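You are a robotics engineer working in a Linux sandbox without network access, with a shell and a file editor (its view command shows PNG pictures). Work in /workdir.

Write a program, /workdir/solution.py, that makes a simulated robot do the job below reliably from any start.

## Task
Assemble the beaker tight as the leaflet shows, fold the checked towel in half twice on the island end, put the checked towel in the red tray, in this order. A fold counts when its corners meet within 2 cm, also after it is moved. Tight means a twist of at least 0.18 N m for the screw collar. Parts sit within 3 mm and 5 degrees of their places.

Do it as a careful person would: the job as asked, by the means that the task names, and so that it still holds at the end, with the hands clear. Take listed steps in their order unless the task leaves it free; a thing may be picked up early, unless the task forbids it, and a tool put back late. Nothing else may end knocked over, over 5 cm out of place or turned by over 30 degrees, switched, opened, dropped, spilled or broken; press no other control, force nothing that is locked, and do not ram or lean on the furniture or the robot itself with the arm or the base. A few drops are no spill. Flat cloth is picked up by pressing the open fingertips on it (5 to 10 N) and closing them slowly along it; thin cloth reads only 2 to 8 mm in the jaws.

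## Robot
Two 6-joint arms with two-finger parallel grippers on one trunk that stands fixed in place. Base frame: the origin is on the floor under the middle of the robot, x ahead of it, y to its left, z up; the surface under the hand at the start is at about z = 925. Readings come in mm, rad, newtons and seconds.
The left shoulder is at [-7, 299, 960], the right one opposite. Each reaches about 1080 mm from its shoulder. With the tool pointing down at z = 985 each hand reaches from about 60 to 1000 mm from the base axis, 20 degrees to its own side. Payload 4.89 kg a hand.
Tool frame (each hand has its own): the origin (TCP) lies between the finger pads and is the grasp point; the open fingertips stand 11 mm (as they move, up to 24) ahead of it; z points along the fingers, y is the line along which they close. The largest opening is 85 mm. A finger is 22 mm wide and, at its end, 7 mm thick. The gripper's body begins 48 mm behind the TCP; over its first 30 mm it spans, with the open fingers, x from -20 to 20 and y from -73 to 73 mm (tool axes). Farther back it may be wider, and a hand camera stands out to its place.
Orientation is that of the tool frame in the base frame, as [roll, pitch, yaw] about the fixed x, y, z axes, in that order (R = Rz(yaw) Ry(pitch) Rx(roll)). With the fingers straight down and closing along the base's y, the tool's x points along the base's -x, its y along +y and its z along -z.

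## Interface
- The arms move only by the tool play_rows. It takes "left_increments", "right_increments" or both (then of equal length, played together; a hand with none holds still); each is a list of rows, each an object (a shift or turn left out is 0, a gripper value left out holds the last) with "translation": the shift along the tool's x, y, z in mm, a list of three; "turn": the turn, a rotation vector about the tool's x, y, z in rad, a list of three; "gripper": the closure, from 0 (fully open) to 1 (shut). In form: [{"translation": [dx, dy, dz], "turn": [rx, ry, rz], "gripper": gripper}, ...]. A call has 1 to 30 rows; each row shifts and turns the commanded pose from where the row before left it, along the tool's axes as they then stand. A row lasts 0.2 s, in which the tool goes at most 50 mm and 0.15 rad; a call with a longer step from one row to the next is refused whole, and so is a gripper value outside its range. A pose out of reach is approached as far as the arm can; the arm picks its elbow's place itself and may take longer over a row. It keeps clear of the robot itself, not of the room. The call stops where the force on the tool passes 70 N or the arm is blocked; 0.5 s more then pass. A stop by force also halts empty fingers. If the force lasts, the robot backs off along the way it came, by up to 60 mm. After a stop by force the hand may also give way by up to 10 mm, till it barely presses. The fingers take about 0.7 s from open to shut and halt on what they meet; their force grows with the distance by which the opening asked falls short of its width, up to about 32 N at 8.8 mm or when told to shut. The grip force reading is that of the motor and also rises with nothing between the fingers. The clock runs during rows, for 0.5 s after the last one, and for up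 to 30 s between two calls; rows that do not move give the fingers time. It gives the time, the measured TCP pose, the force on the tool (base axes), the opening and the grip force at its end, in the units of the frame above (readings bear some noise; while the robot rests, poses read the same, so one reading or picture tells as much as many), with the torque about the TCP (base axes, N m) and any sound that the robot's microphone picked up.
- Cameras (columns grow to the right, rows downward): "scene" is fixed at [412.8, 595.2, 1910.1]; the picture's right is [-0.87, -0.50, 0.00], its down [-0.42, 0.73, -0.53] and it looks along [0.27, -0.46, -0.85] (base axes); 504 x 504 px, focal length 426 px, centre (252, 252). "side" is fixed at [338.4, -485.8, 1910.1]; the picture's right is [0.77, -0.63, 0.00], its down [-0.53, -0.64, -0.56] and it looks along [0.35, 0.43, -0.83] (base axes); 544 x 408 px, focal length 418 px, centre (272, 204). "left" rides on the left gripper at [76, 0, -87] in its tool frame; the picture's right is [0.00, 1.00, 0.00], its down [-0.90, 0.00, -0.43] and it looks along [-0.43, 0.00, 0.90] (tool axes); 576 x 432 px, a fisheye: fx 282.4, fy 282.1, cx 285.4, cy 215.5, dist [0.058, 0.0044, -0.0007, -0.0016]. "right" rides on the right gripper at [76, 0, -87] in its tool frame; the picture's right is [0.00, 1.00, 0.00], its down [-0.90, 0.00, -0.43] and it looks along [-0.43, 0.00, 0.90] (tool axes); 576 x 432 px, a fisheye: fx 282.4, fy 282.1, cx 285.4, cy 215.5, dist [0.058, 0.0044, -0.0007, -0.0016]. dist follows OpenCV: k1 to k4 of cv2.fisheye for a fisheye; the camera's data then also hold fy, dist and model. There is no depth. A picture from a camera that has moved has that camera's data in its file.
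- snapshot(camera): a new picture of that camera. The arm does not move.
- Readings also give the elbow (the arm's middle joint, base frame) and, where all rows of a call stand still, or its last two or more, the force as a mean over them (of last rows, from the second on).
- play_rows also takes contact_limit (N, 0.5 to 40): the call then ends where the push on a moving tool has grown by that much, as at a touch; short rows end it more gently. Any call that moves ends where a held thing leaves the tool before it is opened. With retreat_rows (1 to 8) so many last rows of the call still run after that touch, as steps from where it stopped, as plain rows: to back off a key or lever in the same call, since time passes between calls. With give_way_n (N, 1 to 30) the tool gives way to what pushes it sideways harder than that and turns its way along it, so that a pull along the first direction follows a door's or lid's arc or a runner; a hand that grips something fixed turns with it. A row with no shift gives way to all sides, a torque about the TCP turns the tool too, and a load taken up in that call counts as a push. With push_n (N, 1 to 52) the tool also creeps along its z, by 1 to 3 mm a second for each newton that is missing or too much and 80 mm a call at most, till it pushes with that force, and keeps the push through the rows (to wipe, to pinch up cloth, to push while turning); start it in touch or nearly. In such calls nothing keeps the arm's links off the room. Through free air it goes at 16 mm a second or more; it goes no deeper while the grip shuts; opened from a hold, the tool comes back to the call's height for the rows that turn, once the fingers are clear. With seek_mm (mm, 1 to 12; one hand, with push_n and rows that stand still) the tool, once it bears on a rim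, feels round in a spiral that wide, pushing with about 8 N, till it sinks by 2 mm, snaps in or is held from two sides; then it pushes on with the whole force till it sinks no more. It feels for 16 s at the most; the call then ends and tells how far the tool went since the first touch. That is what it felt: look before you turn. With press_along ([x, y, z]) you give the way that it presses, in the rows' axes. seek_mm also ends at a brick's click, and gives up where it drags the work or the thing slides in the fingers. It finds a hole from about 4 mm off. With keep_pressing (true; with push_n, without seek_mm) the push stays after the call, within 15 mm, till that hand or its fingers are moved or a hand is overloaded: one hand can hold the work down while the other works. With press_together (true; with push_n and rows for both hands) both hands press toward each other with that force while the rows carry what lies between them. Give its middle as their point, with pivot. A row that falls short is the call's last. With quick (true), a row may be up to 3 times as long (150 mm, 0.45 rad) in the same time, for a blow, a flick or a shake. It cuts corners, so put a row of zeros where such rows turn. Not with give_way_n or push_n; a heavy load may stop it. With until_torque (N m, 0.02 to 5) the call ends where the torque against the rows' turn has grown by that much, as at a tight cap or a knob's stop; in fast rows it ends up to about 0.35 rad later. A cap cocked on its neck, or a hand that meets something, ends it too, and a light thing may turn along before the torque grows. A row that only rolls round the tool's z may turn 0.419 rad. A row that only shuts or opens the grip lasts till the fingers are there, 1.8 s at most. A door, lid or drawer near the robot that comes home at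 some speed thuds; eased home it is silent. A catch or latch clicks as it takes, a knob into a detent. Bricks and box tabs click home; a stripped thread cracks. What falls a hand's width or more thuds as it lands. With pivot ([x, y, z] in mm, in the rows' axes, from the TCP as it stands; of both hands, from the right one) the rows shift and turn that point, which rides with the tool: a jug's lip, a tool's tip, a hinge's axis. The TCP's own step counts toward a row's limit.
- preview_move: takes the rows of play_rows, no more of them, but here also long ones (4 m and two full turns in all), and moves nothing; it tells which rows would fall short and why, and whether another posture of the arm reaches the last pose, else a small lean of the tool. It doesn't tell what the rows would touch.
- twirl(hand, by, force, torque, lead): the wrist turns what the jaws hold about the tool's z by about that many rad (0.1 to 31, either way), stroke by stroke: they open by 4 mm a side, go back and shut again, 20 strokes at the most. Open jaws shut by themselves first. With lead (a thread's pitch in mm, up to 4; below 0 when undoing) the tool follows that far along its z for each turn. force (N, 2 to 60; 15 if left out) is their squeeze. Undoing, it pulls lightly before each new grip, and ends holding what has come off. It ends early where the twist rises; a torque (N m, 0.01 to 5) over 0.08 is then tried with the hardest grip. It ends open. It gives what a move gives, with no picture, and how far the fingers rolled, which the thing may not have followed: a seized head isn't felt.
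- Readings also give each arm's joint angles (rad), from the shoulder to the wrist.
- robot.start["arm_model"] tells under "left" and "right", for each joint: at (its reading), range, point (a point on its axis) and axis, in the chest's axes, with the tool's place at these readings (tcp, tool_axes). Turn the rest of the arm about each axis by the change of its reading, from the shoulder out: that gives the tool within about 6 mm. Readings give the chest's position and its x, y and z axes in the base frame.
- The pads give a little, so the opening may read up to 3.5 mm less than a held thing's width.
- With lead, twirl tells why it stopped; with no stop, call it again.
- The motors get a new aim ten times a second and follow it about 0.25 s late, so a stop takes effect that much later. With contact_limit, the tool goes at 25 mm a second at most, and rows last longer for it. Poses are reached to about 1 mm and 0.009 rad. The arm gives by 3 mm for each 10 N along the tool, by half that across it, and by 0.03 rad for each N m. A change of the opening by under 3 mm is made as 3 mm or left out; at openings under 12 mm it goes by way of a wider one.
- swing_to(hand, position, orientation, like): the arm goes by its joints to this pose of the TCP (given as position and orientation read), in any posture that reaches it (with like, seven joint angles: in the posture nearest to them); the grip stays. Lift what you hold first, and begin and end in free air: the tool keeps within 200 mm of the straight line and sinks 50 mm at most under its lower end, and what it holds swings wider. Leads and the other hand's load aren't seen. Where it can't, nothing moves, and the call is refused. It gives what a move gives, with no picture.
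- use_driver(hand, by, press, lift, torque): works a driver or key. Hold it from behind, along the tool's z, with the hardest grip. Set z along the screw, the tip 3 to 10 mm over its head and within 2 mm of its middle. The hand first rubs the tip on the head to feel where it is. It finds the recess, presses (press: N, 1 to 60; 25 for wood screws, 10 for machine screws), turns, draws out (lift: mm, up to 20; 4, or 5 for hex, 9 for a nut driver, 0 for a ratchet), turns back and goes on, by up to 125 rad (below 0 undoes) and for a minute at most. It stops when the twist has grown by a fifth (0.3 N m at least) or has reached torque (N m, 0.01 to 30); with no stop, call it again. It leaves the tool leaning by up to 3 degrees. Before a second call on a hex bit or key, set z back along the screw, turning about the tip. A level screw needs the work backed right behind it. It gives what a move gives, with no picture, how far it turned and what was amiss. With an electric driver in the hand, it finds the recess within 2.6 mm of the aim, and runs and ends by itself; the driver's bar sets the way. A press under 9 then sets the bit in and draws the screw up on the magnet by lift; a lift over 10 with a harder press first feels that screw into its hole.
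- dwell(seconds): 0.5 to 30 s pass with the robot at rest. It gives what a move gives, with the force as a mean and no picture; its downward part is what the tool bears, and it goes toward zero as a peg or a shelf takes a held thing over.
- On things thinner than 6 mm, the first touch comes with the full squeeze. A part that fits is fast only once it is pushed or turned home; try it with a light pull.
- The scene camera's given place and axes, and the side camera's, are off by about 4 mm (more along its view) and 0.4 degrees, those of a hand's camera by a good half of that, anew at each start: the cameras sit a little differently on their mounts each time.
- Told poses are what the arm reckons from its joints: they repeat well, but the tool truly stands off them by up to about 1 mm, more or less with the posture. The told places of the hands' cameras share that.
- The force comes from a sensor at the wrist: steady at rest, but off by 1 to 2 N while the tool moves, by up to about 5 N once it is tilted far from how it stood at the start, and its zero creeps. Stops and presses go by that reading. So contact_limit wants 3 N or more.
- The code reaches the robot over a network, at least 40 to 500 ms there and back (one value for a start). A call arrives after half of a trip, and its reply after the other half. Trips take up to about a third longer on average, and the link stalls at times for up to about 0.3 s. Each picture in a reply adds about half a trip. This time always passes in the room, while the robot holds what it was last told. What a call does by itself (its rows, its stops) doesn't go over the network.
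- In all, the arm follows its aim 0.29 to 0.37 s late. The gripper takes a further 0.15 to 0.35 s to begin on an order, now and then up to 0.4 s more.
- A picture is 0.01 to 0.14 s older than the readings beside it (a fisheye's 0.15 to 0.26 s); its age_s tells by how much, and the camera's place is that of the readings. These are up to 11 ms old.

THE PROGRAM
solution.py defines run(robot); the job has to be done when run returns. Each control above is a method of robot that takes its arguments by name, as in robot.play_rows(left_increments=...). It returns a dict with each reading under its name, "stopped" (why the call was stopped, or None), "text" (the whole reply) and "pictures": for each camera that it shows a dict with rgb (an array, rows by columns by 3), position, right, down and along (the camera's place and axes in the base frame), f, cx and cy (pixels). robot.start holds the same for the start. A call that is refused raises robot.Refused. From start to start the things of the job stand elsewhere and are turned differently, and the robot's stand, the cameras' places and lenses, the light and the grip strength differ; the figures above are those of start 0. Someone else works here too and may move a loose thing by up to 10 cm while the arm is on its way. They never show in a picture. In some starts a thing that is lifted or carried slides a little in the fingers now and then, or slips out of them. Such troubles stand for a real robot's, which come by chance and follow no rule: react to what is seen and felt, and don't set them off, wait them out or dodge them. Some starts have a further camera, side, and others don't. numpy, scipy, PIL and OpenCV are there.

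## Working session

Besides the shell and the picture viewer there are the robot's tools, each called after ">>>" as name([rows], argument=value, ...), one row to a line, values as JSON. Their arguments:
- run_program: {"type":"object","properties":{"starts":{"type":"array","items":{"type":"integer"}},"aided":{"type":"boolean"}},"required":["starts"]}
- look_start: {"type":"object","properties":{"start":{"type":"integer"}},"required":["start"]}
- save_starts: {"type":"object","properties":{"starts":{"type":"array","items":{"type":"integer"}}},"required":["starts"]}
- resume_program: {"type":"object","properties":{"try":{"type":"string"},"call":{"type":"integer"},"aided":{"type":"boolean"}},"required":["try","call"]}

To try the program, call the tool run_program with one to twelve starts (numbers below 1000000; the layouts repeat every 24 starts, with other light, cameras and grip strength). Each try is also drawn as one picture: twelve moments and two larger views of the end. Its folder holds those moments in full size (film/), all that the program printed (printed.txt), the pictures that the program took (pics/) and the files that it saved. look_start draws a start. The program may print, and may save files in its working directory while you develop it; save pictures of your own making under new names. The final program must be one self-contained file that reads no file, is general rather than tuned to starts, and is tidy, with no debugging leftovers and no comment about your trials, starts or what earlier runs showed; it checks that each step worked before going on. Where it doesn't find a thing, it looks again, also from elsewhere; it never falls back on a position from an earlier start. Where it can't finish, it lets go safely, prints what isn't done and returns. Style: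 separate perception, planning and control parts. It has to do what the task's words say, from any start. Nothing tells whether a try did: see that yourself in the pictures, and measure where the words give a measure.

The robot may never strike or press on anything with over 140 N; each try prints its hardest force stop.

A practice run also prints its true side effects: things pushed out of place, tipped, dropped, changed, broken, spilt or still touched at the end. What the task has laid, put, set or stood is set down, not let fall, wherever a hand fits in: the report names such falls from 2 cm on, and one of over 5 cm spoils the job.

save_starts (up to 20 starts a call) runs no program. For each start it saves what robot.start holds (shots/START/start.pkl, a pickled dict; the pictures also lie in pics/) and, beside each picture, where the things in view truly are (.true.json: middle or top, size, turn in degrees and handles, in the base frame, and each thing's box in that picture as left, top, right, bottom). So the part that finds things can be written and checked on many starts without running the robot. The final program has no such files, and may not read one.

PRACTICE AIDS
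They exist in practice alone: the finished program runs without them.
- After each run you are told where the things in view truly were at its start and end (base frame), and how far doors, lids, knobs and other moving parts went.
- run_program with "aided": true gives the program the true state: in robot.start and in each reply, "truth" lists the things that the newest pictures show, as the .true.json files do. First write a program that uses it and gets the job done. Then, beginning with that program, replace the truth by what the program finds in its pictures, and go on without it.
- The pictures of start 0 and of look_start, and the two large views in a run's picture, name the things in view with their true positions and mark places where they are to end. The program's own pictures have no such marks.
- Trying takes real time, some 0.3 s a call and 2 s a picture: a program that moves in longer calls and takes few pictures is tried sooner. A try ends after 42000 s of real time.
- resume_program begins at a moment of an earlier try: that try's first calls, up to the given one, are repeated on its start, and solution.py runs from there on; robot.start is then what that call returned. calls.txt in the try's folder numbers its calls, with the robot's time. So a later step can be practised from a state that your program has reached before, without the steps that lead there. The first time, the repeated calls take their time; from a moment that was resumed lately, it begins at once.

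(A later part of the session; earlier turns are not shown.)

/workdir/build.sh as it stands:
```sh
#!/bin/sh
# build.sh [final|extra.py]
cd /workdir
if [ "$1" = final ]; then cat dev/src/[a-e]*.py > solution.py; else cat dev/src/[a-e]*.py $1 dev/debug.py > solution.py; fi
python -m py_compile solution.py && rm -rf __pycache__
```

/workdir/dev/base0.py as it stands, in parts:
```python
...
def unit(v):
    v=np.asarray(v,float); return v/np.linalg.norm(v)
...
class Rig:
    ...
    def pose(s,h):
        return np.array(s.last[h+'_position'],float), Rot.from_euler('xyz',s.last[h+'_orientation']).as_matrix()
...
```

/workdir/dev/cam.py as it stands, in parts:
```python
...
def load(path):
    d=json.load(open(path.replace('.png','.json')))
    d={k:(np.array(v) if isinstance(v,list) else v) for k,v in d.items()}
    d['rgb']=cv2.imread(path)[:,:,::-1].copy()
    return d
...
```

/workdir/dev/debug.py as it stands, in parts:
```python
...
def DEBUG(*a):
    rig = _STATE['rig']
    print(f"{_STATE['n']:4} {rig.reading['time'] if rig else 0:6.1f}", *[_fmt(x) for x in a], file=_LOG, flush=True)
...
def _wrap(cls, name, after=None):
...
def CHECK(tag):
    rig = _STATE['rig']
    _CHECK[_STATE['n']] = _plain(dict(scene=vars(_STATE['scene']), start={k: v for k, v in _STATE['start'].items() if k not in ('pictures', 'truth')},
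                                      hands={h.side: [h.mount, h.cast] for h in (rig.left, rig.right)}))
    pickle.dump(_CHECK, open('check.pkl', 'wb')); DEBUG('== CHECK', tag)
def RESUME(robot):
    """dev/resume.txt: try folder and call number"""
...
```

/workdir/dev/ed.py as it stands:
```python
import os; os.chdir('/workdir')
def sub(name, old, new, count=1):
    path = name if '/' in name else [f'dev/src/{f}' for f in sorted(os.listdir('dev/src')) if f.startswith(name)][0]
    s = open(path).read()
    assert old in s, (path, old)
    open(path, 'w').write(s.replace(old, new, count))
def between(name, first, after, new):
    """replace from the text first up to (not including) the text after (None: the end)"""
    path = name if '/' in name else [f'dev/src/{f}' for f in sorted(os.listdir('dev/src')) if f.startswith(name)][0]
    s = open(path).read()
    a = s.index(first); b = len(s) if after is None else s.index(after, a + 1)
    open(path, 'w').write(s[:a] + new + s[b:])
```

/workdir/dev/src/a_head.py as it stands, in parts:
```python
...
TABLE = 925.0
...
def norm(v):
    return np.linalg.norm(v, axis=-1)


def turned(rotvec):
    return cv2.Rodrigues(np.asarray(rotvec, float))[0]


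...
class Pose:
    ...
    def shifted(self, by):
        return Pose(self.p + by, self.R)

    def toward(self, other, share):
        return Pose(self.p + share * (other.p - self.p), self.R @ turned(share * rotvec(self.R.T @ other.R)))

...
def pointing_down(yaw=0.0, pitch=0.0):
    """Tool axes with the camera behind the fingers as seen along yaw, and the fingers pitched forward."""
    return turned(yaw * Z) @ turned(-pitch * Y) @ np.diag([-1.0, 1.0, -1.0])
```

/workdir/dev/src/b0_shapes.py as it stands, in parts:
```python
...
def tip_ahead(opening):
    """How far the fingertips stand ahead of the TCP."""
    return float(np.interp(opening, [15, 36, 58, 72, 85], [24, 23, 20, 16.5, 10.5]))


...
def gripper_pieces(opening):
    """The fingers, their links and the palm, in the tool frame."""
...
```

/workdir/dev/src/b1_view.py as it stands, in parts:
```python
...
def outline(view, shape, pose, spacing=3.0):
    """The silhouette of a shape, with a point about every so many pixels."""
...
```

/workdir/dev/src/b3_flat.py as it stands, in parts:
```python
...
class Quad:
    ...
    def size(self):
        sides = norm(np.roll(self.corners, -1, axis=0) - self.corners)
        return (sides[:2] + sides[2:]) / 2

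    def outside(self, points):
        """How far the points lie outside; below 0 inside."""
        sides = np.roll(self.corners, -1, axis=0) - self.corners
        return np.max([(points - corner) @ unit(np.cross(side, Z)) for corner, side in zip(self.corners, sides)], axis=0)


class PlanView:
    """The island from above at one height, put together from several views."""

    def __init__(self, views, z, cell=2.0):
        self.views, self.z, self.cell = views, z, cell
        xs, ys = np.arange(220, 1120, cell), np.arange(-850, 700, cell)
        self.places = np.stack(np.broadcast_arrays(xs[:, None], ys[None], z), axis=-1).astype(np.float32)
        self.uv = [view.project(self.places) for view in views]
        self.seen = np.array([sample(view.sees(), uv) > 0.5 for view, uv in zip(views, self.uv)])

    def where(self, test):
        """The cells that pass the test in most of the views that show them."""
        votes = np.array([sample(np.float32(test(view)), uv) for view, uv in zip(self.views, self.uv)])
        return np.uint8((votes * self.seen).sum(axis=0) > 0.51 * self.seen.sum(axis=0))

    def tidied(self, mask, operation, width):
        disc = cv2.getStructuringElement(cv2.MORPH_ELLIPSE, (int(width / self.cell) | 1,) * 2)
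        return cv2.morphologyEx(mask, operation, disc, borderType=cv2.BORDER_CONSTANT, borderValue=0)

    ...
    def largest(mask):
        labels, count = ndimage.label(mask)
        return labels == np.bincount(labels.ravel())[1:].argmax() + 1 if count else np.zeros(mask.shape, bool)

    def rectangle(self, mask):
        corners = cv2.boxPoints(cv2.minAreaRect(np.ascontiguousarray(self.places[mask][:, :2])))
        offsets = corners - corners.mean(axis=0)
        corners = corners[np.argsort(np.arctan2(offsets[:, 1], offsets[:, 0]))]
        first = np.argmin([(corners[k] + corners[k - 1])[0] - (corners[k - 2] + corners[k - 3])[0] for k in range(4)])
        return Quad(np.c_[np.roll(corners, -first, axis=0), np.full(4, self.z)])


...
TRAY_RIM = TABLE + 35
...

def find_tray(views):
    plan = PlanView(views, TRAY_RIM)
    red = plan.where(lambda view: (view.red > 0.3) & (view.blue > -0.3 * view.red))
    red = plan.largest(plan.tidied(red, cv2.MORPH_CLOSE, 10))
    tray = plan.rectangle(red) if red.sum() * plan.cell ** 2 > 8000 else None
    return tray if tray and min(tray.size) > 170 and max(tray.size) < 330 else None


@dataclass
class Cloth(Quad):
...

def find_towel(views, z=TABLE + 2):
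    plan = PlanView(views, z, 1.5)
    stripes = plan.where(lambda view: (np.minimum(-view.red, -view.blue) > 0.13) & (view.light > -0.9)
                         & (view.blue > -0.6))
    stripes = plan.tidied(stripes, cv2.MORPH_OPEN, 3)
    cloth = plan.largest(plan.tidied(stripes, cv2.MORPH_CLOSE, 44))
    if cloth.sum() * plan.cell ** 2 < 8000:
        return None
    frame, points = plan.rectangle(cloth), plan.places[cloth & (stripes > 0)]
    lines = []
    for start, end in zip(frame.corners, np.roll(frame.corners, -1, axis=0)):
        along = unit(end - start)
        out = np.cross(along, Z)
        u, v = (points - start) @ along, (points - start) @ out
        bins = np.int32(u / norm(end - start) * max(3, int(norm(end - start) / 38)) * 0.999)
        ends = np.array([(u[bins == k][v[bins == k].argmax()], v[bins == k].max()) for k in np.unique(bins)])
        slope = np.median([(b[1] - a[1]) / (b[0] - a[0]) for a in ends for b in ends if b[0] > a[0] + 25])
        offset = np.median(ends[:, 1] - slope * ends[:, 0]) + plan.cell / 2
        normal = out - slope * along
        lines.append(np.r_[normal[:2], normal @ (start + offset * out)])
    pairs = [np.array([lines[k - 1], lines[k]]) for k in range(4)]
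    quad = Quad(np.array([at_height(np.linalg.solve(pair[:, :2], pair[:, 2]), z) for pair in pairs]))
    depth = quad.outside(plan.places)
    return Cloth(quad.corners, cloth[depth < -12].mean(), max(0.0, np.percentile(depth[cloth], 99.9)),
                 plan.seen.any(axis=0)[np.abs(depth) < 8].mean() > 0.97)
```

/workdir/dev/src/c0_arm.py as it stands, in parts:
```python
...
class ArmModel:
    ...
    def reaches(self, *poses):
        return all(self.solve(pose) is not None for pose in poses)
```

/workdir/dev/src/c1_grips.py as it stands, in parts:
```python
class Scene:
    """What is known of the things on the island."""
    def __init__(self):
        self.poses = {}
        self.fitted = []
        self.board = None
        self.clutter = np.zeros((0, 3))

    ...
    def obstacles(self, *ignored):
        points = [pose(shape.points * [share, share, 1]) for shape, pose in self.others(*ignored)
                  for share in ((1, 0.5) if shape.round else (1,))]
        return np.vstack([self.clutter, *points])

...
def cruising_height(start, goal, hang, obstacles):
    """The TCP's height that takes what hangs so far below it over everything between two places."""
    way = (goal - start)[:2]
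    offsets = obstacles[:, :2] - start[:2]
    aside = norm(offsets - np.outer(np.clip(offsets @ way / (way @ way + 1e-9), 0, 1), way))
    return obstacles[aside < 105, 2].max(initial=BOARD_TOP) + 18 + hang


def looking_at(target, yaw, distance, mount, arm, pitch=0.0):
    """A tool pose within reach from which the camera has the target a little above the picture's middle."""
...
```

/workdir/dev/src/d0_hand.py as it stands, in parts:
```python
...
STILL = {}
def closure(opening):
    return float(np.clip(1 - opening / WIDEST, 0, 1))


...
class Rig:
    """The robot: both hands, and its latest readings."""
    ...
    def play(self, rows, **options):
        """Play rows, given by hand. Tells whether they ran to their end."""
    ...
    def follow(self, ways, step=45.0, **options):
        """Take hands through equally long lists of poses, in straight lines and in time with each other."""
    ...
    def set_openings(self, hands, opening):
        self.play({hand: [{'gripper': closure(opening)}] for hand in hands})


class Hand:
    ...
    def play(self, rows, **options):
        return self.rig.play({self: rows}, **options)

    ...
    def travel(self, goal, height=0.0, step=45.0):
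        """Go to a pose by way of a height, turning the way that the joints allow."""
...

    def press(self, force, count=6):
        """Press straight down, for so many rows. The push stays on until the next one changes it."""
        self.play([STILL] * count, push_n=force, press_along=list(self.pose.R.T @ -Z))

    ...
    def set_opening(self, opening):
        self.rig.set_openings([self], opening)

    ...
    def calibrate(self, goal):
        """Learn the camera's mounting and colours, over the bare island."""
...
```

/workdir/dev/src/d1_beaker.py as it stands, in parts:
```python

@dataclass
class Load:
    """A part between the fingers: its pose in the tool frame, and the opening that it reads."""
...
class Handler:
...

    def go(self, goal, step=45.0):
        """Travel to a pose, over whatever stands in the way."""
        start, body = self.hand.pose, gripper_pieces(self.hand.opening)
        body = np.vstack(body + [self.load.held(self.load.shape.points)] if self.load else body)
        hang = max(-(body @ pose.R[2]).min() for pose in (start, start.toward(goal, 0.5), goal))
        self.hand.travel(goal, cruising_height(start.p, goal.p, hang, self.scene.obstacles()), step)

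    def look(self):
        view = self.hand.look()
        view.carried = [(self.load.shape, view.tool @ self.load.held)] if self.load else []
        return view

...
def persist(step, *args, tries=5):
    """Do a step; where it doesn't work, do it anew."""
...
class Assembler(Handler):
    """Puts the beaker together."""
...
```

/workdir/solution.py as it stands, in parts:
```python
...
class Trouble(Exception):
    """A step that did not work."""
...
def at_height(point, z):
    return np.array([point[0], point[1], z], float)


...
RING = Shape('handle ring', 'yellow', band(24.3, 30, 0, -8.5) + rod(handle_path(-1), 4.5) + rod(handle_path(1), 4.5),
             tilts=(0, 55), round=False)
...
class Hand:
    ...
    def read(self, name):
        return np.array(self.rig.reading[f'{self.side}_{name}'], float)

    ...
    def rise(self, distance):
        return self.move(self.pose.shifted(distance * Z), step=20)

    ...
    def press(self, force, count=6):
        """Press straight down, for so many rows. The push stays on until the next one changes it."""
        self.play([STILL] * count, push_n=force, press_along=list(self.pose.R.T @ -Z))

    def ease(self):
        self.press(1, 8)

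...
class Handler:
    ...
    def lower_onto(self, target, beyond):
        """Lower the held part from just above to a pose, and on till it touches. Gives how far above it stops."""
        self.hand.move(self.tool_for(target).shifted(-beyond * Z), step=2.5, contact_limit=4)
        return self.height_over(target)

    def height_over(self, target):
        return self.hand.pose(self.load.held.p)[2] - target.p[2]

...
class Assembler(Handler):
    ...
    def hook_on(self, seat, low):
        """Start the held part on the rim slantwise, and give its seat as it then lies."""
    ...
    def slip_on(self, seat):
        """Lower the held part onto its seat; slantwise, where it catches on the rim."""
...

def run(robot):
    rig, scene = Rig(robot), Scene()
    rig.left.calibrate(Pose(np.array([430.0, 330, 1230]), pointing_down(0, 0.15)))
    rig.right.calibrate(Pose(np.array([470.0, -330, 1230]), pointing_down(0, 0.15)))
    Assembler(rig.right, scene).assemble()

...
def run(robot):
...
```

```bash
cd /workdir && python - <<'EOF'
exec(open('/workdir/dev/ed.py').read())
between('d1', '    def slip_on', '    def put_on', '''    def slip_on(self, seat):
        """Lower the held part onto its seat; slantwise, where it catches on the rim."""
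        hand, shape = self.hand, self.load.shape
        ahead = unit(at_height(hand.pose.R[:, 0] * np.sign(hand.pose.R[0, 0]), 0))
        for low in (None, ahead, np.cross(Z, ahead), -ahead):
            if self.lower_onto(seat if low is None else self.hook_on(seat, low), 3) > 2.5 and shape is not RING:
                hand.press(10)
                hand.ease()
            if self.height_over(seat) < 2.5:
                return
        hand.rise(30)
        raise Trouble(f'the {shape.name} does not go onto the cup')

''')
EOF
ls dev; for r in 013_start24 014_start24; do echo "=== $r"; python - <<EOF
s=open('/workdir/runs/$r/solution.py').read()
print(s[s.index('def run('):] if 'def run(' in s else s[-3000:])
EOF
done; grep -n "def pinch" -A28 dev/base0.py
```

```text
ba.pkl
ba.py
base0.py
cam.py
collect_body.py
debug.py
ed.py
lib.py
poses.pkl
resume.txt
src
t1.py
t10.py
t11.py
t2.py
t3.py
t4.py
t5.py
t6.py
t7.py
t8.py
t9.py
x1.py
x2.py
=== 013_start24
def run(robot):
    g=Rig(robot); H=('left','right')
    k=variant(); w,e,lean=44,-3,3
    C=g.corners()
    ny=sorted(sorted(C.tolist())[:2],key=lambda c:-c[1])
    N=dict(zip(H,np.array(ny)))
    ey=unit(N['left']-N['right']); ex=np.cross(ey,[0,0,1]); a=np.arctan2(ex[1],ex[0])
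    sg={'left':1,'right':-1}
    P={h:N[h]+ex*(e+w/2)-sg[h]*ey*18 for h in H}
    def at(dx,z,dy=0,lean=0):
        o={}
        for h in H:
            R=rot(ey,np.radians(lean))@down(a-sg[h]*np.pi/2)
            o[h]=(np.r_[(P[h]+ex*dx+sg[h]*ey*dy)[:2],925+z]-R[:,2]*24,R)
        return o
    g.grip2(H,w)
    g.path2([at(0,180,0,-lean),at(0,25,0,-lean)],step=45); g.path2([at(0,5,0,-lean)],step=10)
    g.pinch(H,w,10,8); g.corners()
    g.path2([at(-10,25,3)],step=8); 
    D=-80
    g.path2([at(D,20,4)],step=10); C=g.corners()
    far=np.mean([c@ex for c in sorted(C.tolist())[2:]])-P['left']@ex
    L=far-D; print('L',L)
    endlean=[0,0,25][k]
    x1=far-42
    g.path2([at(D+10,50,4),at(D+60,95,4),at(D+L/2,L/2-15,4,endlean/2),at(x1-60,70,4,endlean)],step=12); g.corners(); g.snap('left'); g.snap('side')
    g.path2([at(x1-15,25,4,endlean),at(x1,8,4,endlean)],step=8); g.corners(); g.snap('left'); g.snap('side')
    g.grip2(H,30); g.corners(); g.snap('left')
    if k>=1: g.path2([at(x1+50,8,4,endlean)],step=8); x1+=50
    g.path2([at(x1,110,4)],step=15); C=g.corners(); g.snap('left'); g.snap('right')
    print(C[0]-C[3],C[1]-C[2])
    g.path2([{'left':(np.array([400,420,1200.]),down()),'right':(np.array([400,-420,1200.]),down())}],step=45); g.snap('scene')

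=== 014_start24
def run(robot):
    g=Rig(robot); h='right'; w,e,lean=46,-3,3
    C=g.corners()
    ey=unit((C[0]+C[3]-C[1]-C[2])*[1,1,0]); ex=np.cross(ey,[0,0,1]); a=np.arctan2(ex[1],ex[0])
    E=(C[1]+C[2])/2-ex*68
    P=E+ey*(e+w/2)
    def at(dy,z,lean=0):
        R=rot(-ex,np.radians(lean))@down(a)
        return {h:(np.r_[(P+ey*dy)[:2],925+z]-R[:,2]*24,R)}
    g.grip2([h],w)
    g.path2([at(0,200,-lean),at(0,30,-lean)],step=45); g.snap(h); g.path2([at(0,7,-lean)],step=10)
    g.pinch([h],w,10,8); g.grip(h,1); g.corners(); g.snap(h)
    g.path2([at(0,35)],step=8); g.corners(); g.snap(h)
    D=-50
    g.path2([at(D,35)],step=10); C=g.corners()
    far=(C[0]+C[3])@ey/2-P@ey
    L=far-D; print('L',L)
    x1=far-44
    g.path2([at(D+15,70),at(D+80,130),at(D+L/2,L/2-20),at(x1-80,95)],step=12); g.corners(); g.snap(h); g.snap('scene')
    g.path2([at(x1-15,32),at(x1,12)],step=8); g.corners(); g.snap(h)
    g.grip2([h],30); g.corners(); g.snap(h)
    g.path2([at(x1+50,12)],step=8); x1+=50
    g.path2([at(x1,130)],step=15); C=g.corners(); g.snap(h)
    print(C-C.mean(0))
    g.path2([{'right':(np.array([400,-420,1200.]),down())}],step=45); g.snap('scene')

80:    def pinch(s,hs,w,n=8,push=7,shift=None):
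81-        rows={h+'_increments':[{}]*3+[{'gripper':float(c),'translation':(s.pose(h)[1].T@np.array(shift[h])/n).tolist() if shift else [0,0,0]} for c in np.linspace(closure(w),1,n+1)[1:]]+[{}]*2 for h in hs}
82-        s.play(**rows,push_n=push)
83-        for h in hs: s.state(h,'pinch')
84-    def corners(s,cam='scene'):
85-        t=s.truth(cam,['towel'])['checked towel']; return np.array(t['own_corners'])
86-def variant():
87-    import os,re
88-    return int(re.search(r'start(\d+)',os.getcwd()).group(1))//24
89-def tip(w): return float(np.interp(w,[0,15,36,58,72,85],[24,24,23,20,16.5,11]))
```

```bash
cd /workdir && grep -n "def down\|def rot" -A2 dev/base0.py; python - <<EOF
s=open('/workdir/runs/016_start24/solution.py').read() if __import__('os').path.exists('/workdir/runs/016_start24/solution.py') else ''
print(s[s.index('def run('):] if 'def run(' in s else s[-3000:])
EOF
cut -c1-170 runs/013_start24/log.txt | head -30; cut -c1-170 runs/014_start24/log.txt | head -20; python - <<'EOF'
import pickle,json,glob,numpy as np
for s in range(14):
    f=glob.glob(f'/workdir/shots/{s}/pics/*scene.true.json')
    if not f: continue
    T=json.load(open(f[0])); T=T if isinstance(T,list) else T.get('things',T)
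    D={t['name']:t for t in T}
    g=lambda n:(D[n].get('centre') or D[n].get('top'))[:2]+[D[n].get('yaw')] if n in D else None
    print(s,'towel',np.array(D['checked towel']['own_corners'])[:,:2].astype(int).tolist(),'board',g('drying board'),'tray',g('red tray'),'isl',g('island end')[:2])
EOF
```

```text
8:def rot(axis,ang): return Rot.from_rotvec(unit(axis)*ang).as_matrix()
9-DOWN=np.diag([-1.,1.,-1.])
10:def down(yaw=0.,pitch=0.):
11-    return rot([0,0,1],yaw)@rot([0,1,0],-pitch)@DOWN
12-CAM=np.array([76.,0,-87]); CAM_AX=unit([-0.43,0,0.90])
def run(robot):
    g=Rig(robot); h='left'; w,e,lean=54,-5,9
    C=g.corners()
    ey=np.array([0,-1,0.]); ex=np.cross(ey,[0,0,1]); a=0
    E=np.array([690,203,925.])
    P=E+ey*(e+w/2)
    def at(p,z,a=0,lean=0):
        R=rot([0,0,1],a)@rot(-ex,np.radians(lean))@down()
        return {h:(np.r_[np.array(p)[:2],925+z]-R[:,2]*24,R)}
    g.grip2([h],w)
    g.path2([at(P,200,0,-lean),at(P,80,0,-lean)],step=45); g.snap(h); g.path2([at(P,10,0,-lean)],step=10)
    g.pinch([h],w,10,8); g.grip(h,1); g.corners(); g.snap(h)
    g.path2([at(P,40)],step=8); g.corners(); g.snap(h)
    g.path2([at(P+ey*60,120),at(P+ey*130,190),at(P+ey*140,235)],step=12); g.corners(); g.snap(h)
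    a=np.radians(3+90); u=np.array([np.cos(np.radians(3)),np.sin(np.radians(3)),0]); T=np.array([630,393,0.])
    F=T+u*(141-20)
    g.path2([at(F,235,a)],step=15,turn=0.08); g.corners(); g.snap('scene')
    g.path2([at(F,185,a),at(F-u*25,160,a),at(F-u*90,105,a)],step=8); g.corners(); g.snap(h)
    g.path2([at(F-u*150,45,a),at(F-u*163,20,a)],step=8); g.corners(); g.snap(h)
    g.grip2([h],36); g.corners(); g.snap(h)
    g.path2([at(F-u*215,20,a)],step=8); g.path2([at(F-u*215,130,a)],step=15); g.path2([at(T,130,a)]); C=g.corners(); g.snap(h)
    print(C-C.mean(0))

   T checked towel {'centre': [700.0, 63.0, 926.0], 'top_z': 939.0, 'own_corners': [[551.0, 268.0, 926.0], [550.0, -144.0, 926.0], [850.0, -144.0, 926.0], [848.0, 267.0, 
5.8 path left [568.7, 250.6, 974.4] [3.091, 0.0, 1.566] F [-0.4, -0.1, 0.5] M [-0.01, -0.06, 0.02] w 44.0 0.1  []
5.8 path right [568.0, -126.0, 974.1] [-3.094, 0.0, -1.573] F [0.4, -0.3, 1.0] M [0.04, 0.08, 0.0] w 43.5 0.1  []
7.1 path left [568.8, 249.7, 953.6] [3.091, 0.0, 1.566] F [-0.2, -0.2, 0.5] M [0.02, -0.01, -0.01] w 44.0 0.0  []
7.1 path right [567.5, -126.2, 954.4] [-3.086, -0.004, -1.573] F [0.2, -0.3, 1.0] M [0.04, 0.04, 0.03] w 43.5 0.1  []
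18.3 pinch left [570.1, 249.3, 949.8] [3.079, 0.0, 1.574] F [0.9, -1.3, 9.1] M [-0.01, -0.13, -0.02] w 3.2 6.0  []
18.3 pinch right [568.8, -125.8, 950.2] [-3.079, 0.005, -1.572] F [0.3, -1.4, 9.1] M [0.08, 0.0, 0.0] w 3.2 6.1  []
   T checked towel {'centre': [687.0, 60.0, 926.0], 'top_z': 944.0, 'own_corners': [[571.0, 266.0, 926.0], [570.0, -140.0, 931.0], [833.0, -150.0, 926.0], [829.0, 269.0, 
20.0 path left [559.2, 252.7, 970.6] [-3.136, 0.002, 1.567] F [0.3, -0.5, -0.3] M [-0.01, 0.03, 0.01] w 2.9 4.4  []
20.0 path right [557.6, -129.1, 970.2] [3.137, -0.005, -1.573] F [0.7, 0.3, -0.2] M [0.05, 0.1, 0.0] w 2.9 4.6  []
22.1 path left [490.7, 255.1, 969.1] [-3.138, 0.002, 1.567] F [0.7, -0.8, 0.1] M [-0.03, 0.09, 0.01] w 2.9 5.1  []
22.1 path right [489.7, -129.7, 969.7] [3.137, -0.005, -1.573] F [1.1, 0.6, 0.5] M [0.09, 0.13, 0.02] w 2.9 4.7  []
   T checked towel {'centre': [605.0, 62.0, 930.0], 'top_z': 963.0, 'own_corners': [[490.0, 272.0, 946.0], [489.0, -146.0, 951.0], [750.0, -149.0, 926.0], [751.0, 270.0, 
27.2 path left [648.8, 253.4, 1019.0] [-3.14, -0.007, 1.566] F [-0.1, -0.5, -0.3] M [-0.04, -0.03, -0.01] w 2.9 5.3  []
27.2 path right [648.1, -130.4, 1018.9] [-3.134, 0.007, -1.572] F [0.2, 0.2, 0.6] M [0.05, 0.05, 0.03] w 2.9 4.5  []
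   T checked towel {'centre': [654.0, 62.0, 944.0], 'top_z': 1013.0, 'own_corners': [[648.0, 270.0, 995.0], [648.0, -146.0, 1000.0], [750.0, -148.0, 926.0], [750.0, 269.0
30.6 path left [708.9, 253.2, 957.7] [3.136, -0.001, 1.567] F [-0.3, -0.6, 0.2] M [-0.03, -0.03, 0.02] w 2.9 5.3  []
30.6 path right [707.4, -130.9, 957.3] [-3.136, 0.0, -1.573] F [0.2, 0.6, 0.8] M [0.02, 0.05, 0.01] w 2.9 5.3  []
   T checked towel {'centre': [675.0, 61.0, 928.0], 'top_z': 952.0, 'own_corners': [[709.0, 270.0, 934.0], [708.0, -147.0, 938.0], [751.0, -148.0, 926.0], [750.0, 269.0, 
   T checked towel {'centre': [677.0, 62.0, 928.0], 'top_z': 963.0, 'own_corners': [[704.0, 257.0, 963.0], [717.0, -134.0, 963.0], [751.0, -148.0, 926.0], [750.0, 269.0, 
35.0 path left [758.8, 252.7, 956.5] [3.14, 0.003, 1.564] F [-0.5, -0.1, 0.1] M [-0.01, -0.09, 0.02] w 30.1 0.1  []
35.0 path right [758.3, -130.1, 957.1] [-3.141, 0.0, -1.574] F [-0.1, -0.2, 0.0] M [0.02, 0.01, 0.02] w 30.1 0.0  []
37.1 path left [758.7, 253.6, 1058.7] [-3.138, 0.0, 1.572] F [0.2, 0.2, -0.1] M [-0.03, 0.01, 0.01] w 30.1 0.0  []
37.1 path right [757.5, -131.5, 1059.6] [-3.137, 0.0, -1.567] F [0.3, -0.3, -0.4] M [0.04, 0.07, -0.02] w 30.1 0.1  []
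   T checked towel {'centre': [678.0, 62.0, 927.0], 'top_z': 937.0, 'own_corners': [[749.0, 268.0, 928.0], [744.0, -144.0, 935.0], [751.0, -148.0, 926.0], [750.0, 269.0, 
41.0 path left [399.7, 420.1, 1200.3] [3.138, 0.0, 3.141] F [0.2, -0.1, 0.1] M [0.01, 0.04, 0.0] w 30.1 0.1  []
41.0 path right [399.4, -419.7, 1199.3] [3.139, 0.002, 3.14] F [-0.1, -0.1, 0.4] M [0.02, -0.01, 0.02] w 30.1 0.0  []
   T checked towel {'centre': [678.0, 62.0, 927.0], 'top_z': 937.0, 'own_corners': [[749.0, 268.0, 928.0], [744.0, -144.0, 935.0], [751.0, -148.0, 926.0], [750.0, 269.0, 
46.0 path right [679.6, -126.4, 979.6] [3.091, 0.0, 3.14] F [0.1, -0.6, 0.9] M [0.07, 0.03, 0.01] w 46.1 0.1  []
47.5 path right [679.9, -127.7, 955.6] [3.091, 0.0, 3.131] F [0.1, -0.3, 0.3] M [0.04, 0.03, 0.02] w 46.1 0.1  []
53.6 pinch right [680.7, -126.7, 950.5] [3.082, 0.007, 3.133] F [-0.4, -1.1, 8.6] M [0.1, 0.16, 0.05] w 5.6 28.2  []
54.6 grip1.00 right [680.7, -126.7, 950.5] [3.082, 0.007, 3.133] F [-0.5, -1.2, 8.8] M [0.11, 0.15, 0.05] w 5.6 28.9  []
   T checked towel {'centre': [677.0, 49.0, 928.0], 'top_z': 946.0, 'own_corners': [[748.0, 254.0, 928.0], [731.0, -153.0, 931.0], [739.0, -152.0, 926.0], [749.0, 256.0, 
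56.5 path right [679.0, -125.6, 980.5] [-3.135, -0.005, 3.133] F [0.2, 0.4, -0.1] M [0.01, 0.03, 0.02] w 5.1 28.1  []
   T checked towel {'centre': [677.0, 48.0, 933.0], 'top_z': 976.0, 'own_corners': [[748.0, 252.0, 928.0], [733.0, -148.0, 960.0], [741.0, -148.0, 957.0], [749.0, 254.0, 
58.7 path right [679.5, -175.3, 983.4] [-3.14, -0.003, 3.141] F [-0.2, 0.3, 0.3] M [0.02, 0.0, 0.03] w 5.1 28.8  []
   T checked towel {'centre': [676.0, -3.0, 934.0], 'top_z': 978.0, 'own_corners': [[747.0, 202.0, 928.0], [734.0, -198.0, 963.0], [742.0, -197.0, 960.0], [748.0, 204.0, 
66.5 path right [680.6, 78.5, 1043.8] [3.136, 0.001, 3.142] F [0.1, -0.3, 0.2] M [0.06, 0.02, 0.0] w 5.1 28.7  []
   T checked towel {'centre': [677.0, 75.0, 949.0], 'top_z': 1039.0, 'own_corners': [[747.0, 202.0, 928.0], [733.0, 53.0, 1025.0], [741.0, 55.0, 1018.0], [748.0, 204.0, 9
70.9 path right [681.4, 159.1, 961.5] [-3.14, -0.002, 3.133] F [-0.2, -1.1, 1.2] M [0.14, -0.02, 0.02] w 5.6 29.0  []
   T checked towel {'centre': [678.0, 99.0, 930.0], 'top_z': 957.0, 'own_corners': [[747.0, 203.0, 928.0], [735.0, 135.0, 943.0], [743.0, 136.0, 937.0], [748.0, 204.0, 92
   T checked towel {'centre': [678.0, 100.0, 930.0], 'top_z': 962.0, 'own_corners': [[747.0, 202.0, 928.0], [744.0, 170.0, 962.0], [748.0, 165.0, 962.0], [748.0, 204.0, 9
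74.9 path right [681.0, 209.5, 960.3] [-3.14, -0.002, 3.133] F [0.3, -0.5, 0.5] M [0.07, 0.04, 0.0] w 30.4 0.1  []
76.2 path right [679.9, 208.6, 989.2] [3.138, 0.01, 3.133] F [-0.1, -0.7, 0.1] M [0.1, -0.01, 0.0] w 30.4 0.0  []
   T checked towel {'centre': [678.0, 102.0, 929.0], 'top_z': 943.0, 'own_corners': [[747.0, 202.0, 928.0], [745.0, 203.0, 931.0], [750.0, 196.0, 938.0], [748.0, 204.0, 9
80.6 path right [402.8, -420.9, 1201.5] [3.14, 0.0, 3.141] F [0.5, 0.3, 0.2] M [-0.05, 0.1, 0.02] w 30.4 0.1  []
0 towel [[551, 267], [550, -144], [850, -144], [848, 267]] board None tray None isl [640.0, -62.0]
1 towel [[574, 220], [579, -192], [879, -188], [871, 224]] board None tray None isl [690.0, -113.0]
2 towel [[536, 332], [517, -79], [817, -92], [833, 319]] board [695.0, -224.0, -85.0] tray None isl [640.0, -12.0]
3 towel [[670, 313], [673, -98], [973, -95], [967, 316]] board None tray None isl [740.0, -13.0]
4 towel [[602, 284], [573, -127], [872, -148], [899, 263]] board None tray None isl [690.0, -62.0]
5 towel [[618, 110], [641, -301], [940, -284], [916, 127]] board None tray None isl [690.0, -212.0]
6 towel [[551, 118], [550, -294], [850, -294], [848, 117]] board [708.0, -422.0, -90.0] tray None isl [640.0, -212.0]
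7 towel [[651, 217], [650, -194], [950, -194], [948, 217]] board None tray None isl [740.0, -113.0]
8 towel [[651, 217], [650, -194], [950, -194], [948, 217]] board [773.0, -337.0, -79.0] tray None isl [740.0, -113.0]
9 towel [[550, 284], [543, -128], [843, -132], [847, 279]] board None tray None isl [640.0, -62.0]
10 towel [[601, 117], [600, -294], [900, -294], [898, 117]] board [750.0, -433.0, -90.0] tray [623.0, 261.0, -86.0] isl [690.0, -212.0]
11 towel [[569, 235], [564, -176], [863, -180], [867, 232]] board None tray None isl [690.0, -113.0]
12 towel [[577, 278], [572, -133], [872, -136], [874, 275]] board None tray None isl [640.0, -62.0]
13 towel [[601, 267], [600, -144], [900, -144], [898, 267]] board None tray None isl [690.0, -62.0]
```

```bash
cd /workdir && python - <<'EOF'
exec(open('/workdir/dev/ed.py').read())
sub('b3', """    def __init__(self, views, z, cell=2.0):
        self.views, self.z, self.cell = views, z, cell
        xs, ys = np.arange(220, 1120, cell), np.arange(-850, 700, cell)
""", """    def __init__(self, views, z, cell=2.0, low=(220, -850), high=(1120, 700)):
        self.views, self.z, self.cell = views, z, cell
        xs, ys = np.arange(low[0], high[0], cell), np.arange(low[1], high[1], cell)
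""")
between('b3', 'def find_tray', '@dataclass\nclass Cloth', '''def find_tray(views):
    plan = PlanView(views, TRAY_RIM)
    red = plan.tidied(plan.where(lambda view: (view.red > 0.3) & (view.blue > -0.3 * view.red)), cv2.MORPH_OPEN, 4)
    red = plan.largest(plan.tidied(red, cv2.MORPH_CLOSE, 50))
    tray = plan.rectangle(red) if red.sum() * plan.cell ** 2 > 8000 else None
    return tray if tray and 190 < min(tray.size) < 230 and 270 < max(tray.size) < 310 else None


''')
between('b3', 'def find_towel', '    cloth = plan.largest', '''def stripes_in(plan):
    """The cells that show the towel's green stripes."""
    green = plan.where(lambda view: (np.minimum(-view.red, -view.blue) > 0.13) & (view.light > -0.9) & (view.blue > -0.6))
    return plan.tidied(green, cv2.MORPH_OPEN, 3)


def find_corner(views, corner, ways, lengths):
    """The towel's corner near a supposed one, or None. Its two edges run off the given ways, flat for such lengths."""
    plan = PlanView(views, corner[2], 1.0, corner - 200, corner + 200)
    runs = (plan.places[stripes_in(plan) > 0] - corner) @ np.transpose(ways)
    runs = runs[np.all((runs > -30) & (runs < lengths), axis=1)]
    if len(runs) < 300:
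        return None
    shift = np.sort(runs, axis=0)[8] - 1
    return corner + shift @ np.array(ways) if np.abs(shift).max() < 24 else None


def find_towel(views, z=TABLE + 2):
    plan = PlanView(views, z, 1.5)
    stripes = stripes_in(plan)
''')
sub('c1', """        self.board = None
""", """        self.board = self.tray = None
""")
# travelling over obstacles belongs to the hand
between('d1', '    def go(self, goal', '    def look', '''    def go(self, goal, step=45.0):
        self.hand.go(goal, self.scene.obstacles(), self.load and self.load.held(self.load.shape.points), step)

''')
sub('d0', """    def press(self""", '''    def go(self, goal, obstacles, carried=None, step=45.0):
        """Travel to a pose over whatever stands in the way; carried are the points of a load, in the tool frame."""
        body = np.vstack(gripper_pieces(self.opening) + ([] if carried is None else [carried]))
        hang = max(-(body @ pose.R[2]).min() for pose in (self.pose, self.pose.toward(goal, 0.5), goal))
        self.travel(goal, cruising_height(self.pose.p, goal.p, hang, obstacles), step)

    def press(self''')
EOF
cat > dev/src/c2_folds.py <<'EOF'


def tips_at(point, height, inward, side, lean=0.0):
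    """The tool pose with the shut fingertips at a height over a point, closing along inward.

    The camera is on the left (side 1) or the right (side -1) as seen along inward; a lean lowers the outer finger.
    """
    left = np.cross(Z, inward)
    R = turned(-lean * left) @ np.c_[side * left, np.cross(-Z, side * left), -Z]
    return Pose(at_height(point, TABLE + height) - tip_ahead(0) * R[:, 2], R)


def tips_of(tool):
    return at_height(tool(tip_ahead(0) * Z), TABLE)


@dataclass
class Pinch:
    """Where a hand takes an edge of the towel: so far from one of its corners, with the outer finger just outside."""
    corner: np.ndarray
    inward: np.ndarray
    toward: int
    inset: float
    side: int
    opening: float
    lean: float = 0.05
    outside: float = 3.0

    @property
    def along(self):
        """The way from the corner along the edge."""
        return self.toward * np.cross(Z, self.inward)

    @property
    def point(self):
        return self.corner + self.inset * self.along + (self.opening / 2 - self.outside) * self.inward

    def pose(self, height, ahead=0.0, lean=0.0):
        return tips_at(self.point + ahead * self.inward, height, self.inward, self.side, lean)


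def rising(length):
    """The first half of a fold's arc as (way, height) pairs, for so long a run of cloth from the fingers."""
    return length * np.array([(0.04, 0.19), (0.22, 0.36), (0.5, 0.444)])


def landing(length, height):
    """The second half of the arc, the way counted from its end."""
    return [(-0.225 * length, 0.265 * length), (-15, height + 18), (0, height)]


# The way and the height of the fingertips as they lift the folded towel, and from the tray's middle as they lay it.
LIFTING = [(0, 40), (60, 120), (130, 190), (140, 235)]
LAYING = [(113, 235), (113, 185), (88, 160), (23, 105), (-37, 45), (-50, 20)]


def laying_way(tray, side, arm):
    """The way along the tray in which the towel is to run off from the fingers, such that the arm can lay it."""
    long = tray.forward if tray.size[0] > tray.size[1] else tray.leftward
    for way in (long, -long):
        if arm.reaches(*(tips_at(tray.centre + ahead * way, height, way, side) for ahead, height in LAYING + [(-105, 110)])):
            return way
    raise Trouble('the tray is out of reach')
EOF
cat > dev/src/d2_towel.py <<'EOF'


class Folder:
    """Folds the towel and lays it in the tray."""

    def __init__(self, rig, scene):
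        self.rig, self.scene = rig, scene
        self.size = None

    def go(self, hand, goal, step=45.0):
        if hand.pose.p[2] < TABLE + 110:
            hand.rise(TABLE + 120 - hand.pose.p[2])
        hand.travel(goal, max(TABLE + 120, cruising_height(hand.pose.p, goal.p, 30, self.scene.obstacles())), step)

    def park(self, hand):
        self.go(hand, Pose(at_height(hand.arm.points[0] + 340 * X, 1230), pointing_down()))

    def look_at(self, hand, target, distance):
        self.go(hand, looking_at(at_height(target, TABLE), 0, distance, hand.mount, hand.arm))
        return hand.look()

    def survey(self, around):
        """Look from above with both hands, and give the towel's outline."""
        left, right = self.rig.left, self.rig.right
        for shift in (0, -120, 100):
            views = [self.look_at(hand, around + shift * X + aside * Y, 400) for hand, aside in ((right, -170), (left, 170))]
            self.scene.tray = find_tray(views) or self.scene.tray
            towel = find_towel(views)
            if towel and towel.whole:
                return towel
            around = towel.centre if towel else around
        raise Trouble('the towel is not to be seen')

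    def carry(self, ways, step):
        """Take hands with cloth in them through lists of poses."""
        if not self.rig.follow(ways, step) or min(hand.opening for hand in ways) < 0.8:
            raise Trouble('the towel has left the fingers')

    def pinch(self, pinches, height):
        """Press the open fingertips on the towel's edge and close them slowly along it."""
        rig = self.rig
        for hand, pinch in pinches.items():
            hand.set_opening(pinch.opening)
            self.go(hand, pinch.pose(100, lean=pinch.lean))
        rig.follow({hand: [pinch.pose(height + 25, lean=pinch.lean)] for hand, pinch in pinches.items()}, 20)
        for hand, pinch in pinches.items():
            pinch.corner = find_corner([hand.look()], pinch.corner, (pinch.inward, pinch.along), (90, 130))
            if pinch.corner is None:
                raise Trouble('the towel is not where it was')
        rig.follow({hand: [pinch.pose(rise, lean=pinch.lean) for rise in (height + 15, height)]
                    for hand, pinch in pinches.items()}, 8)
        closing = lambda pinch: [{'gripper': share} for share in np.linspace(closure(pinch.opening), 1, 11)[1:]]
        rig.play({hand: [STILL] * 3 + closing(pinch) + [STILL] * 2 for hand, pinch in pinches.items()}, push_n=8)
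        rig.set_openings(pinches, 0)

    def let_go(self, tips, inward, height, opening):
        """Open the fingers, and stroke the end of the cloth out flat with them. tips gives points and camera sides."""
        self.rig.set_openings(tips, opening)
        self.rig.follow({hand: [tips_at(point + 50 * inward, height, *axes)] for hand, (point, axes) in tips.items()}, 8)
        self.rig.follow({hand: [hand.pose.shifted(100 * Z)] for hand in tips}, 15)

    def fold(self, pinches, length, drag, layers):
        """Pinch an edge, draw the towel straight, and lay that edge on the opposite one."""
        self.pinch(pinches, 3 + 2 * layers)
        low, spread = 10 + 12 * layers, 4 * (len(pinches) - 1)
        for pinch in pinches.values():
            pinch.corner = pinch.corner - spread * pinch.along
        self.carry({hand: [pinch.pose(low + 6, -10)] for hand, pinch in pinches.items()}, 8)
        self.carry({hand: [pinch.pose(low, -drag)] for hand, pinch in pinches.items()}, 10)
        run = length - 39 - 2 * layers
        self.carry({hand: [pinch.pose(height, ahead - drag) for ahead, height in rising(run)]
                    for hand, pinch in pinches.items()}, 12)
        views, ends = [hand.look() for hand in pinches], {}
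        for hand, pinch in pinches.items():
            start = pinch.point - drag * pinch.inward
            supposed = start + run * pinch.inward - pinch.inset * pinch.along
            seen = find_corner(views, supposed, (-pinch.inward, pinch.along), (run / 2 - 40, 140))
            end = (supposed if seen is None else seen) + pinch.inset * pinch.along
            ends[hand] = end - (length + 2 - (end - start) @ pinch.inward) * pinch.inward
        height = 4 + 4 * layers
        self.carry({hand: [tips_at(ends[hand] + ahead * pinch.inward, rise, pinch.inward, pinch.side)
                           for ahead, rise in landing(run, height)] for hand, pinch in pinches.items()}, 9)
        inward = next(iter(pinches.values())).inward
        self.let_go({hand: (ends[hand], (inward, pinch.side)) for hand, pinch in pinches.items()}, inward, height, 30)

    def fold_away(self, towel):
        """The first fold: the near edge onto the far one, after the towel is drawn out from beside the board."""
        inward, corners = towel.forward, towel.corners
        pinches = {self.rig.right: Pinch(corners[0], inward, 1, 18, -1, 44),
                   self.rig.left: Pinch(corners[3], inward, -1, 18, 1, 44)}
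        beside = (corners[1] - self.scene.board.corners[3]) @ inward
        drag = np.clip(min(beside - 65, corners[[0, 3], 0].min() - 320), 40, 260)
        self.fold(pinches, towel.size[0], drag, 1)

    def fold_across(self, towel):
        """The second fold: the right end onto the left one, after that is drawn clear of the tray."""
        inward, corners = towel.leftward, towel.corners
        hand, other = sorted((self.rig.left, self.rig.right),
                             key=lambda one: norm((corners - one.arm.points[0])[:, :2]).max())
        self.park(other)
        self.fold({hand: Pinch(corners[1], inward, 1, towel.size[0] / 2 - 5, 1, 46)}, towel.size[1], 50, 2)

    def lay_in_tray(self, towel):
        """Take the folded towel by its open end and lay it lengthwise in the tray."""
        hand, scene = self.rig.left, self.scene
        self.park(self.rig.right)
        pinch = Pinch(towel.corners[2], -towel.leftward, -1, towel.size[0] / 2 - 10, -1, 54, 0.16, 5)
        self.pinch({hand: pinch}, 10)
        self.carry({hand: [pinch.pose(LIFTING[0][1])]}, 8)
        self.carry({hand: [pinch.pose(height, ahead) for ahead, height in LIFTING[1:]]}, 12)
        for _ in range(2):
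            way = laying_way(scene.tray, pinch.side, hand.arm)
            middle = scene.tray.centre - 10 * np.cross(Z, way)
            poses = [tips_at(middle + ahead * way, height, way, pinch.side) for ahead, height in LAYING]
            hand.travel(poses[0], poses[0].p[2], 15)
            scene.tray = find_tray([hand.look()]) or scene.tray
        self.carry({hand: poses[1:]}, 8)
        self.let_go({hand: (tips_of(poses[-1]), (way, pinch.side))}, -way, 20, 36)

    def finish(self):
        towel = self.survey(np.array([720.0, 50, TABLE]))
        self.fold_away(towel)
        towel = self.survey(at_height(tips_of(self.rig.left.pose) + tips_of(self.rig.right.pose), 0) / 2 - 75 * X)
        self.fold_across(towel)
        towel = self.survey(towel.centre + 55 * towel.leftward)
        self.lay_in_tray(towel)
        self.look_at(self.rig.left, self.scene.tray.centre, 330)
        DEBUG('final', find_towel([self.rig.left.look()], TABLE + 10), self.scene.tray)
EOF
cat > dev/debug_towel.py <<'EOF'
def _towel():
    t = _T.get('checked towel')
    if not t: return ''
    C = np.array(t['own_corners']); d = lambda a, b: round(float(norm(C[a] - C[b])))
    return f"true {C.round().astype(int).tolist()} d03 {d(0,3)} d12 {d(1,2)} d01 {d(0,1)} d23 {d(2,3)} d02 {d(0,2)} d13 {d(1,3)} top {t['top_z']}"
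_wrap(Folder, 'survey', lambda s, r, *a, **k: (DEBUG('survey', r, 'tray', s.scene.tray), DEBUG('   ', _towel()), CHECK('towel')))
_wrap(Folder, 'pinch', lambda s, r, p, *a, **k: DEBUG('pinch', *[x for h in p for x in (h, h.opening, tips_of(h.pose)[:2])]))
_wrap(Folder, 'carry', lambda s, r, p, *a, **k: DEBUG('  carry', *[x for h in p for x in (h.opening, h.pose(24 * Z) - TABLE * Z)]))
_find_corner = find_corner
def find_corner(views, corner, *a):
    r = _find_corner(views, corner, *a)
    t = _T.get('checked towel'); near = ''
    if t and r is not None:
        C = np.array(t['own_corners']); near = (r - C[norm(C - r).argmin()])
    DEBUG('  corner', corner[:2], '->', None if r is None else r[:2], 'err', near); return r
EOF
cat > dev/xt.py <<'EOF'

def run(robot):
    """towel only: the parts stay on the board"""
    rig, scene = Rig(robot), Scene()
    rig.left.calibrate(Pose(np.array([430.0, 330, 1230]), pointing_down(0, 0.15)))
    rig.right.calibrate(Pose(np.array([470.0, -330, 1230]), pointing_down(0, 0.15)))
    job = Assembler(rig.right, scene)
    job.survey()
    persist(job.stand_cup_aside)
    Folder(rig, scene).finish()
    DEBUG(_towel())
EOF
cat > dev/xr.py <<'EOF'

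def run(robot):
    rig, scene = RESUME(robot)
    Folder(rig, scene).finish()
    DEBUG(_towel())
EOF
echo "020_start1 290" > dev/resume.txt; ./build.sh dev/xr.py
```

```text
(no output)
```

>>> resume_program(try="020_start1", call=290, aided=true)

```text
start 1: the program ran to its end; ended at 658 s after 93 calls; force stops 0; side effects: none; picture: runs/025_start1/film.png
truly, at the start (base frame, mm): beaker cup middle [633.0, -244.0, 990.0], turned -81.0 degrees; handle ring middle [885.0, -337.0, 970.0], turned -91.0 degrees; spout middle [777.0, -244.0, 957.0], turned -126.0 degrees; screw collar middle [641.0, -393.0, 948.0], turned 57.0 degrees; spout cover middle [766.0, -412.0, 959.0], turned -13.0 degrees; checked towel middle [726.0, 17.0, 926.0], its own corners [[574.0, 220.0, 926.0], [579.0, -192.0, 926.0], [879.0, -188.0, 926.0], [871.0, 224.0, 926.0]], 100% lying open; island end top [690.0, -113.0, 925.0], turned -90.0 degrees; tray top [693.0, 371.0, 929.0], turned -90.0 degrees
truly, at the end (base frame, mm): beaker cup middle [519.0, -452.0, 978.0], turned -84.0 degrees; handle ring middle [519.0, -452.0, 993.0], turned 176.0 degrees; spout middle [519.0, -452.0, 1044.0], turned -132.0 degrees; screw collar middle [519.0, -452.0, 1030.0], turned -123.0 degrees; spout cover middle [519.0, -452.0, 1056.0], turned -13.0 degrees; checked towel middle [711.0, 351.0, 933.0], its own corners [[618.0, 421.0, 931.0], [605.0, 416.0, 931.0], [609.0, 420.0, 938.0], [620.0, 422.0, 930.0]], 25% lying open; island end top [690.0, -113.0, 925.0], turned -90.0 degrees; tray top [693.0, 371.0, 929.0], turned -90.0 degrees; red tray middle [693.0, 371.0, 942.0], turned -90.0 degrees; island top drawer middle [755.0, 236.0, 764.0], slid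 to 0.0 (shut 0.0, open 428.0); beaker leaflet middle [1037.0, 256.0, 1058.0], turned -96.0 degrees; orange t-shirt middle [711.0, -589.0, 955.0], its own corners (two of the hem, then the upper outer ends) [[679.0, -600.0, 934.0], [705.0, -607.0, 926.0], [769.0, -675.0, 926.0], [684.0, -489.0, 927.0]], the middle of its top edge [755.0, -572.0, 927.0], 21% lying open
truly, parts that move: island top drawer slides from 0 (shut) to 428 (open) mm: 0 at the start, 0 to 0 on the way, 0 at the end; island second drawer slides from 0 (shut) to 428 (open) mm: 0 at the start, 0 to 0 on the way, 0 at the end
```

```bash
cd /workdir && d=$(ls -d runs/025*); cut -c1-220 $d/log.txt
```

```text
 302  482.2 survey [[579, -193], [880, -180], [866, 215], [574, 221]] size [296.7 404. ] fill 0.96 stray 0 whole True tray [[540, 262], [836, 262], [836, 480], [540, 480]]
 302  482.2     true [[574, 220, 926], [579, -192, 926], [879, -188, 926], [871, 224, 926]] d03 297 d12 300 d01 412 d23 412 d02 509 d13 508 top 939.0
 302  482.2 == CHECK towel
 309  496.7   corner [ 579.2 -192.9] -> [ 577.7 -192.9] err [-1.3 -0.9  1. ]
 311  497.6   corner [573.8 220.5] -> [573.2 220.3] err [-0.8  0.3  1. ]
 314  509.7 pinch right 2.80 [ 597.3 -174.3] left 2.80 [593.2 202.4]
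 315  511.4   carry 2.80 [ 586.3 -178.4   25. ] 2.50 [581.2 206.7  24.1]
 316  516.0   carry 2.80 [ 408.1 -180.4   21.3] 2.50 [403.6 204.5  21.8]
 317  520.1   carry 2.80 [ 535.6 -179.6  114.2] 2.50 [531.5 205.9 113.8]
 321  521.9   corner [ 663.9 -195.8] -> [ 667.3 -195.6] err [-1.7 -0.6  1. ]
 321  521.9   corner [659.3 225.4] -> [660.8 223.5] err [-1.2  1.5  1. ]
 322  526.2   carry 2.80 [ 627.3 -178.2    7.8] 2.50 [620.1 204.9   7.5]
 331  542.0 survey [[520, -198], [666, -193], [658, 225], [512, 219]] size [146.6 417.6] fill 1.00 stray 0 whole True tray [[540, 262], [836, 262], [836, 480], [540, 480]]
 331  542.0     true [[661, 222, 928], [663, -192, 940], [669, -195, 926], [660, 223, 926]] d03 2 d12 16 d01 414 d23 418 d02 417 d13 415 top 940.0
 331  542.0 == CHECK towel
 337  552.6   corner [ 666.1 -193.4] -> [ 672.5 -193.8] err [3.5 1.2 1. ]
 340  564.2 pinch left 6.70 [ 604.  -175.8]
 341  566.0   carry 6.40 [ 602.9 -186.2   35.6]
 342  567.9   carry 6.40 [ 605.3 -226.2   34. ]
 343  573.1   carry 6.40 [599.1 -39.8 167.1]
 345  574.0   corner [659.8 150.6] -> [661.  156.6] err [-0.   2.6  1. ]
 346  580.0   carry 6.40 [594.1 114.9  11.6]
 355  593.6 survey [[519, -54], [670, -56], [651, 158], [510, 149]] size [146.1 208.9] fill 0.97 stray 0 whole True tray [[540, 262], [836, 262], [836, 480], [540, 480]]
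 355  593.6     true [[662, 155, 928], [652, 161, 928], [656, 155, 938], [661, 155, 926]] d03 2 d12 12 d01 12 d23 13 d02 12 d13 11 top 940.0
 355  593.6 == CHECK towel
 361  603.6   corner [651.4 158.3] -> [662.6 158.8] err [ 0.6  3.8 -1. ]
 364  616.1 pinch left 7.30 [600.9 135. ]
 365  617.9   carry 3.10 [599.9 134.6  36.5]
 366  623.3   carry 3.10 [604.3  -4.1 234.7]
 375  643.4   carry 3.10 [639.  361.1  19.6]
 383  657.6 final [[608, 276], [725, 276], [831, 420], [608, 420]] size [170.3 161.3] fill 0.98 stray 41 whole False [[540, 262], [836, 262], [836, 480], [540, 480]]
 383  657.6 true [[618, 421, 931], [605, 416, 931], [609, 420, 938], [620, 422, 930]] d03 2 d12 9 d01 14 d23 14 d02 11 d13 16 top 949.0
 383  657.6 end; real s 505.98
```

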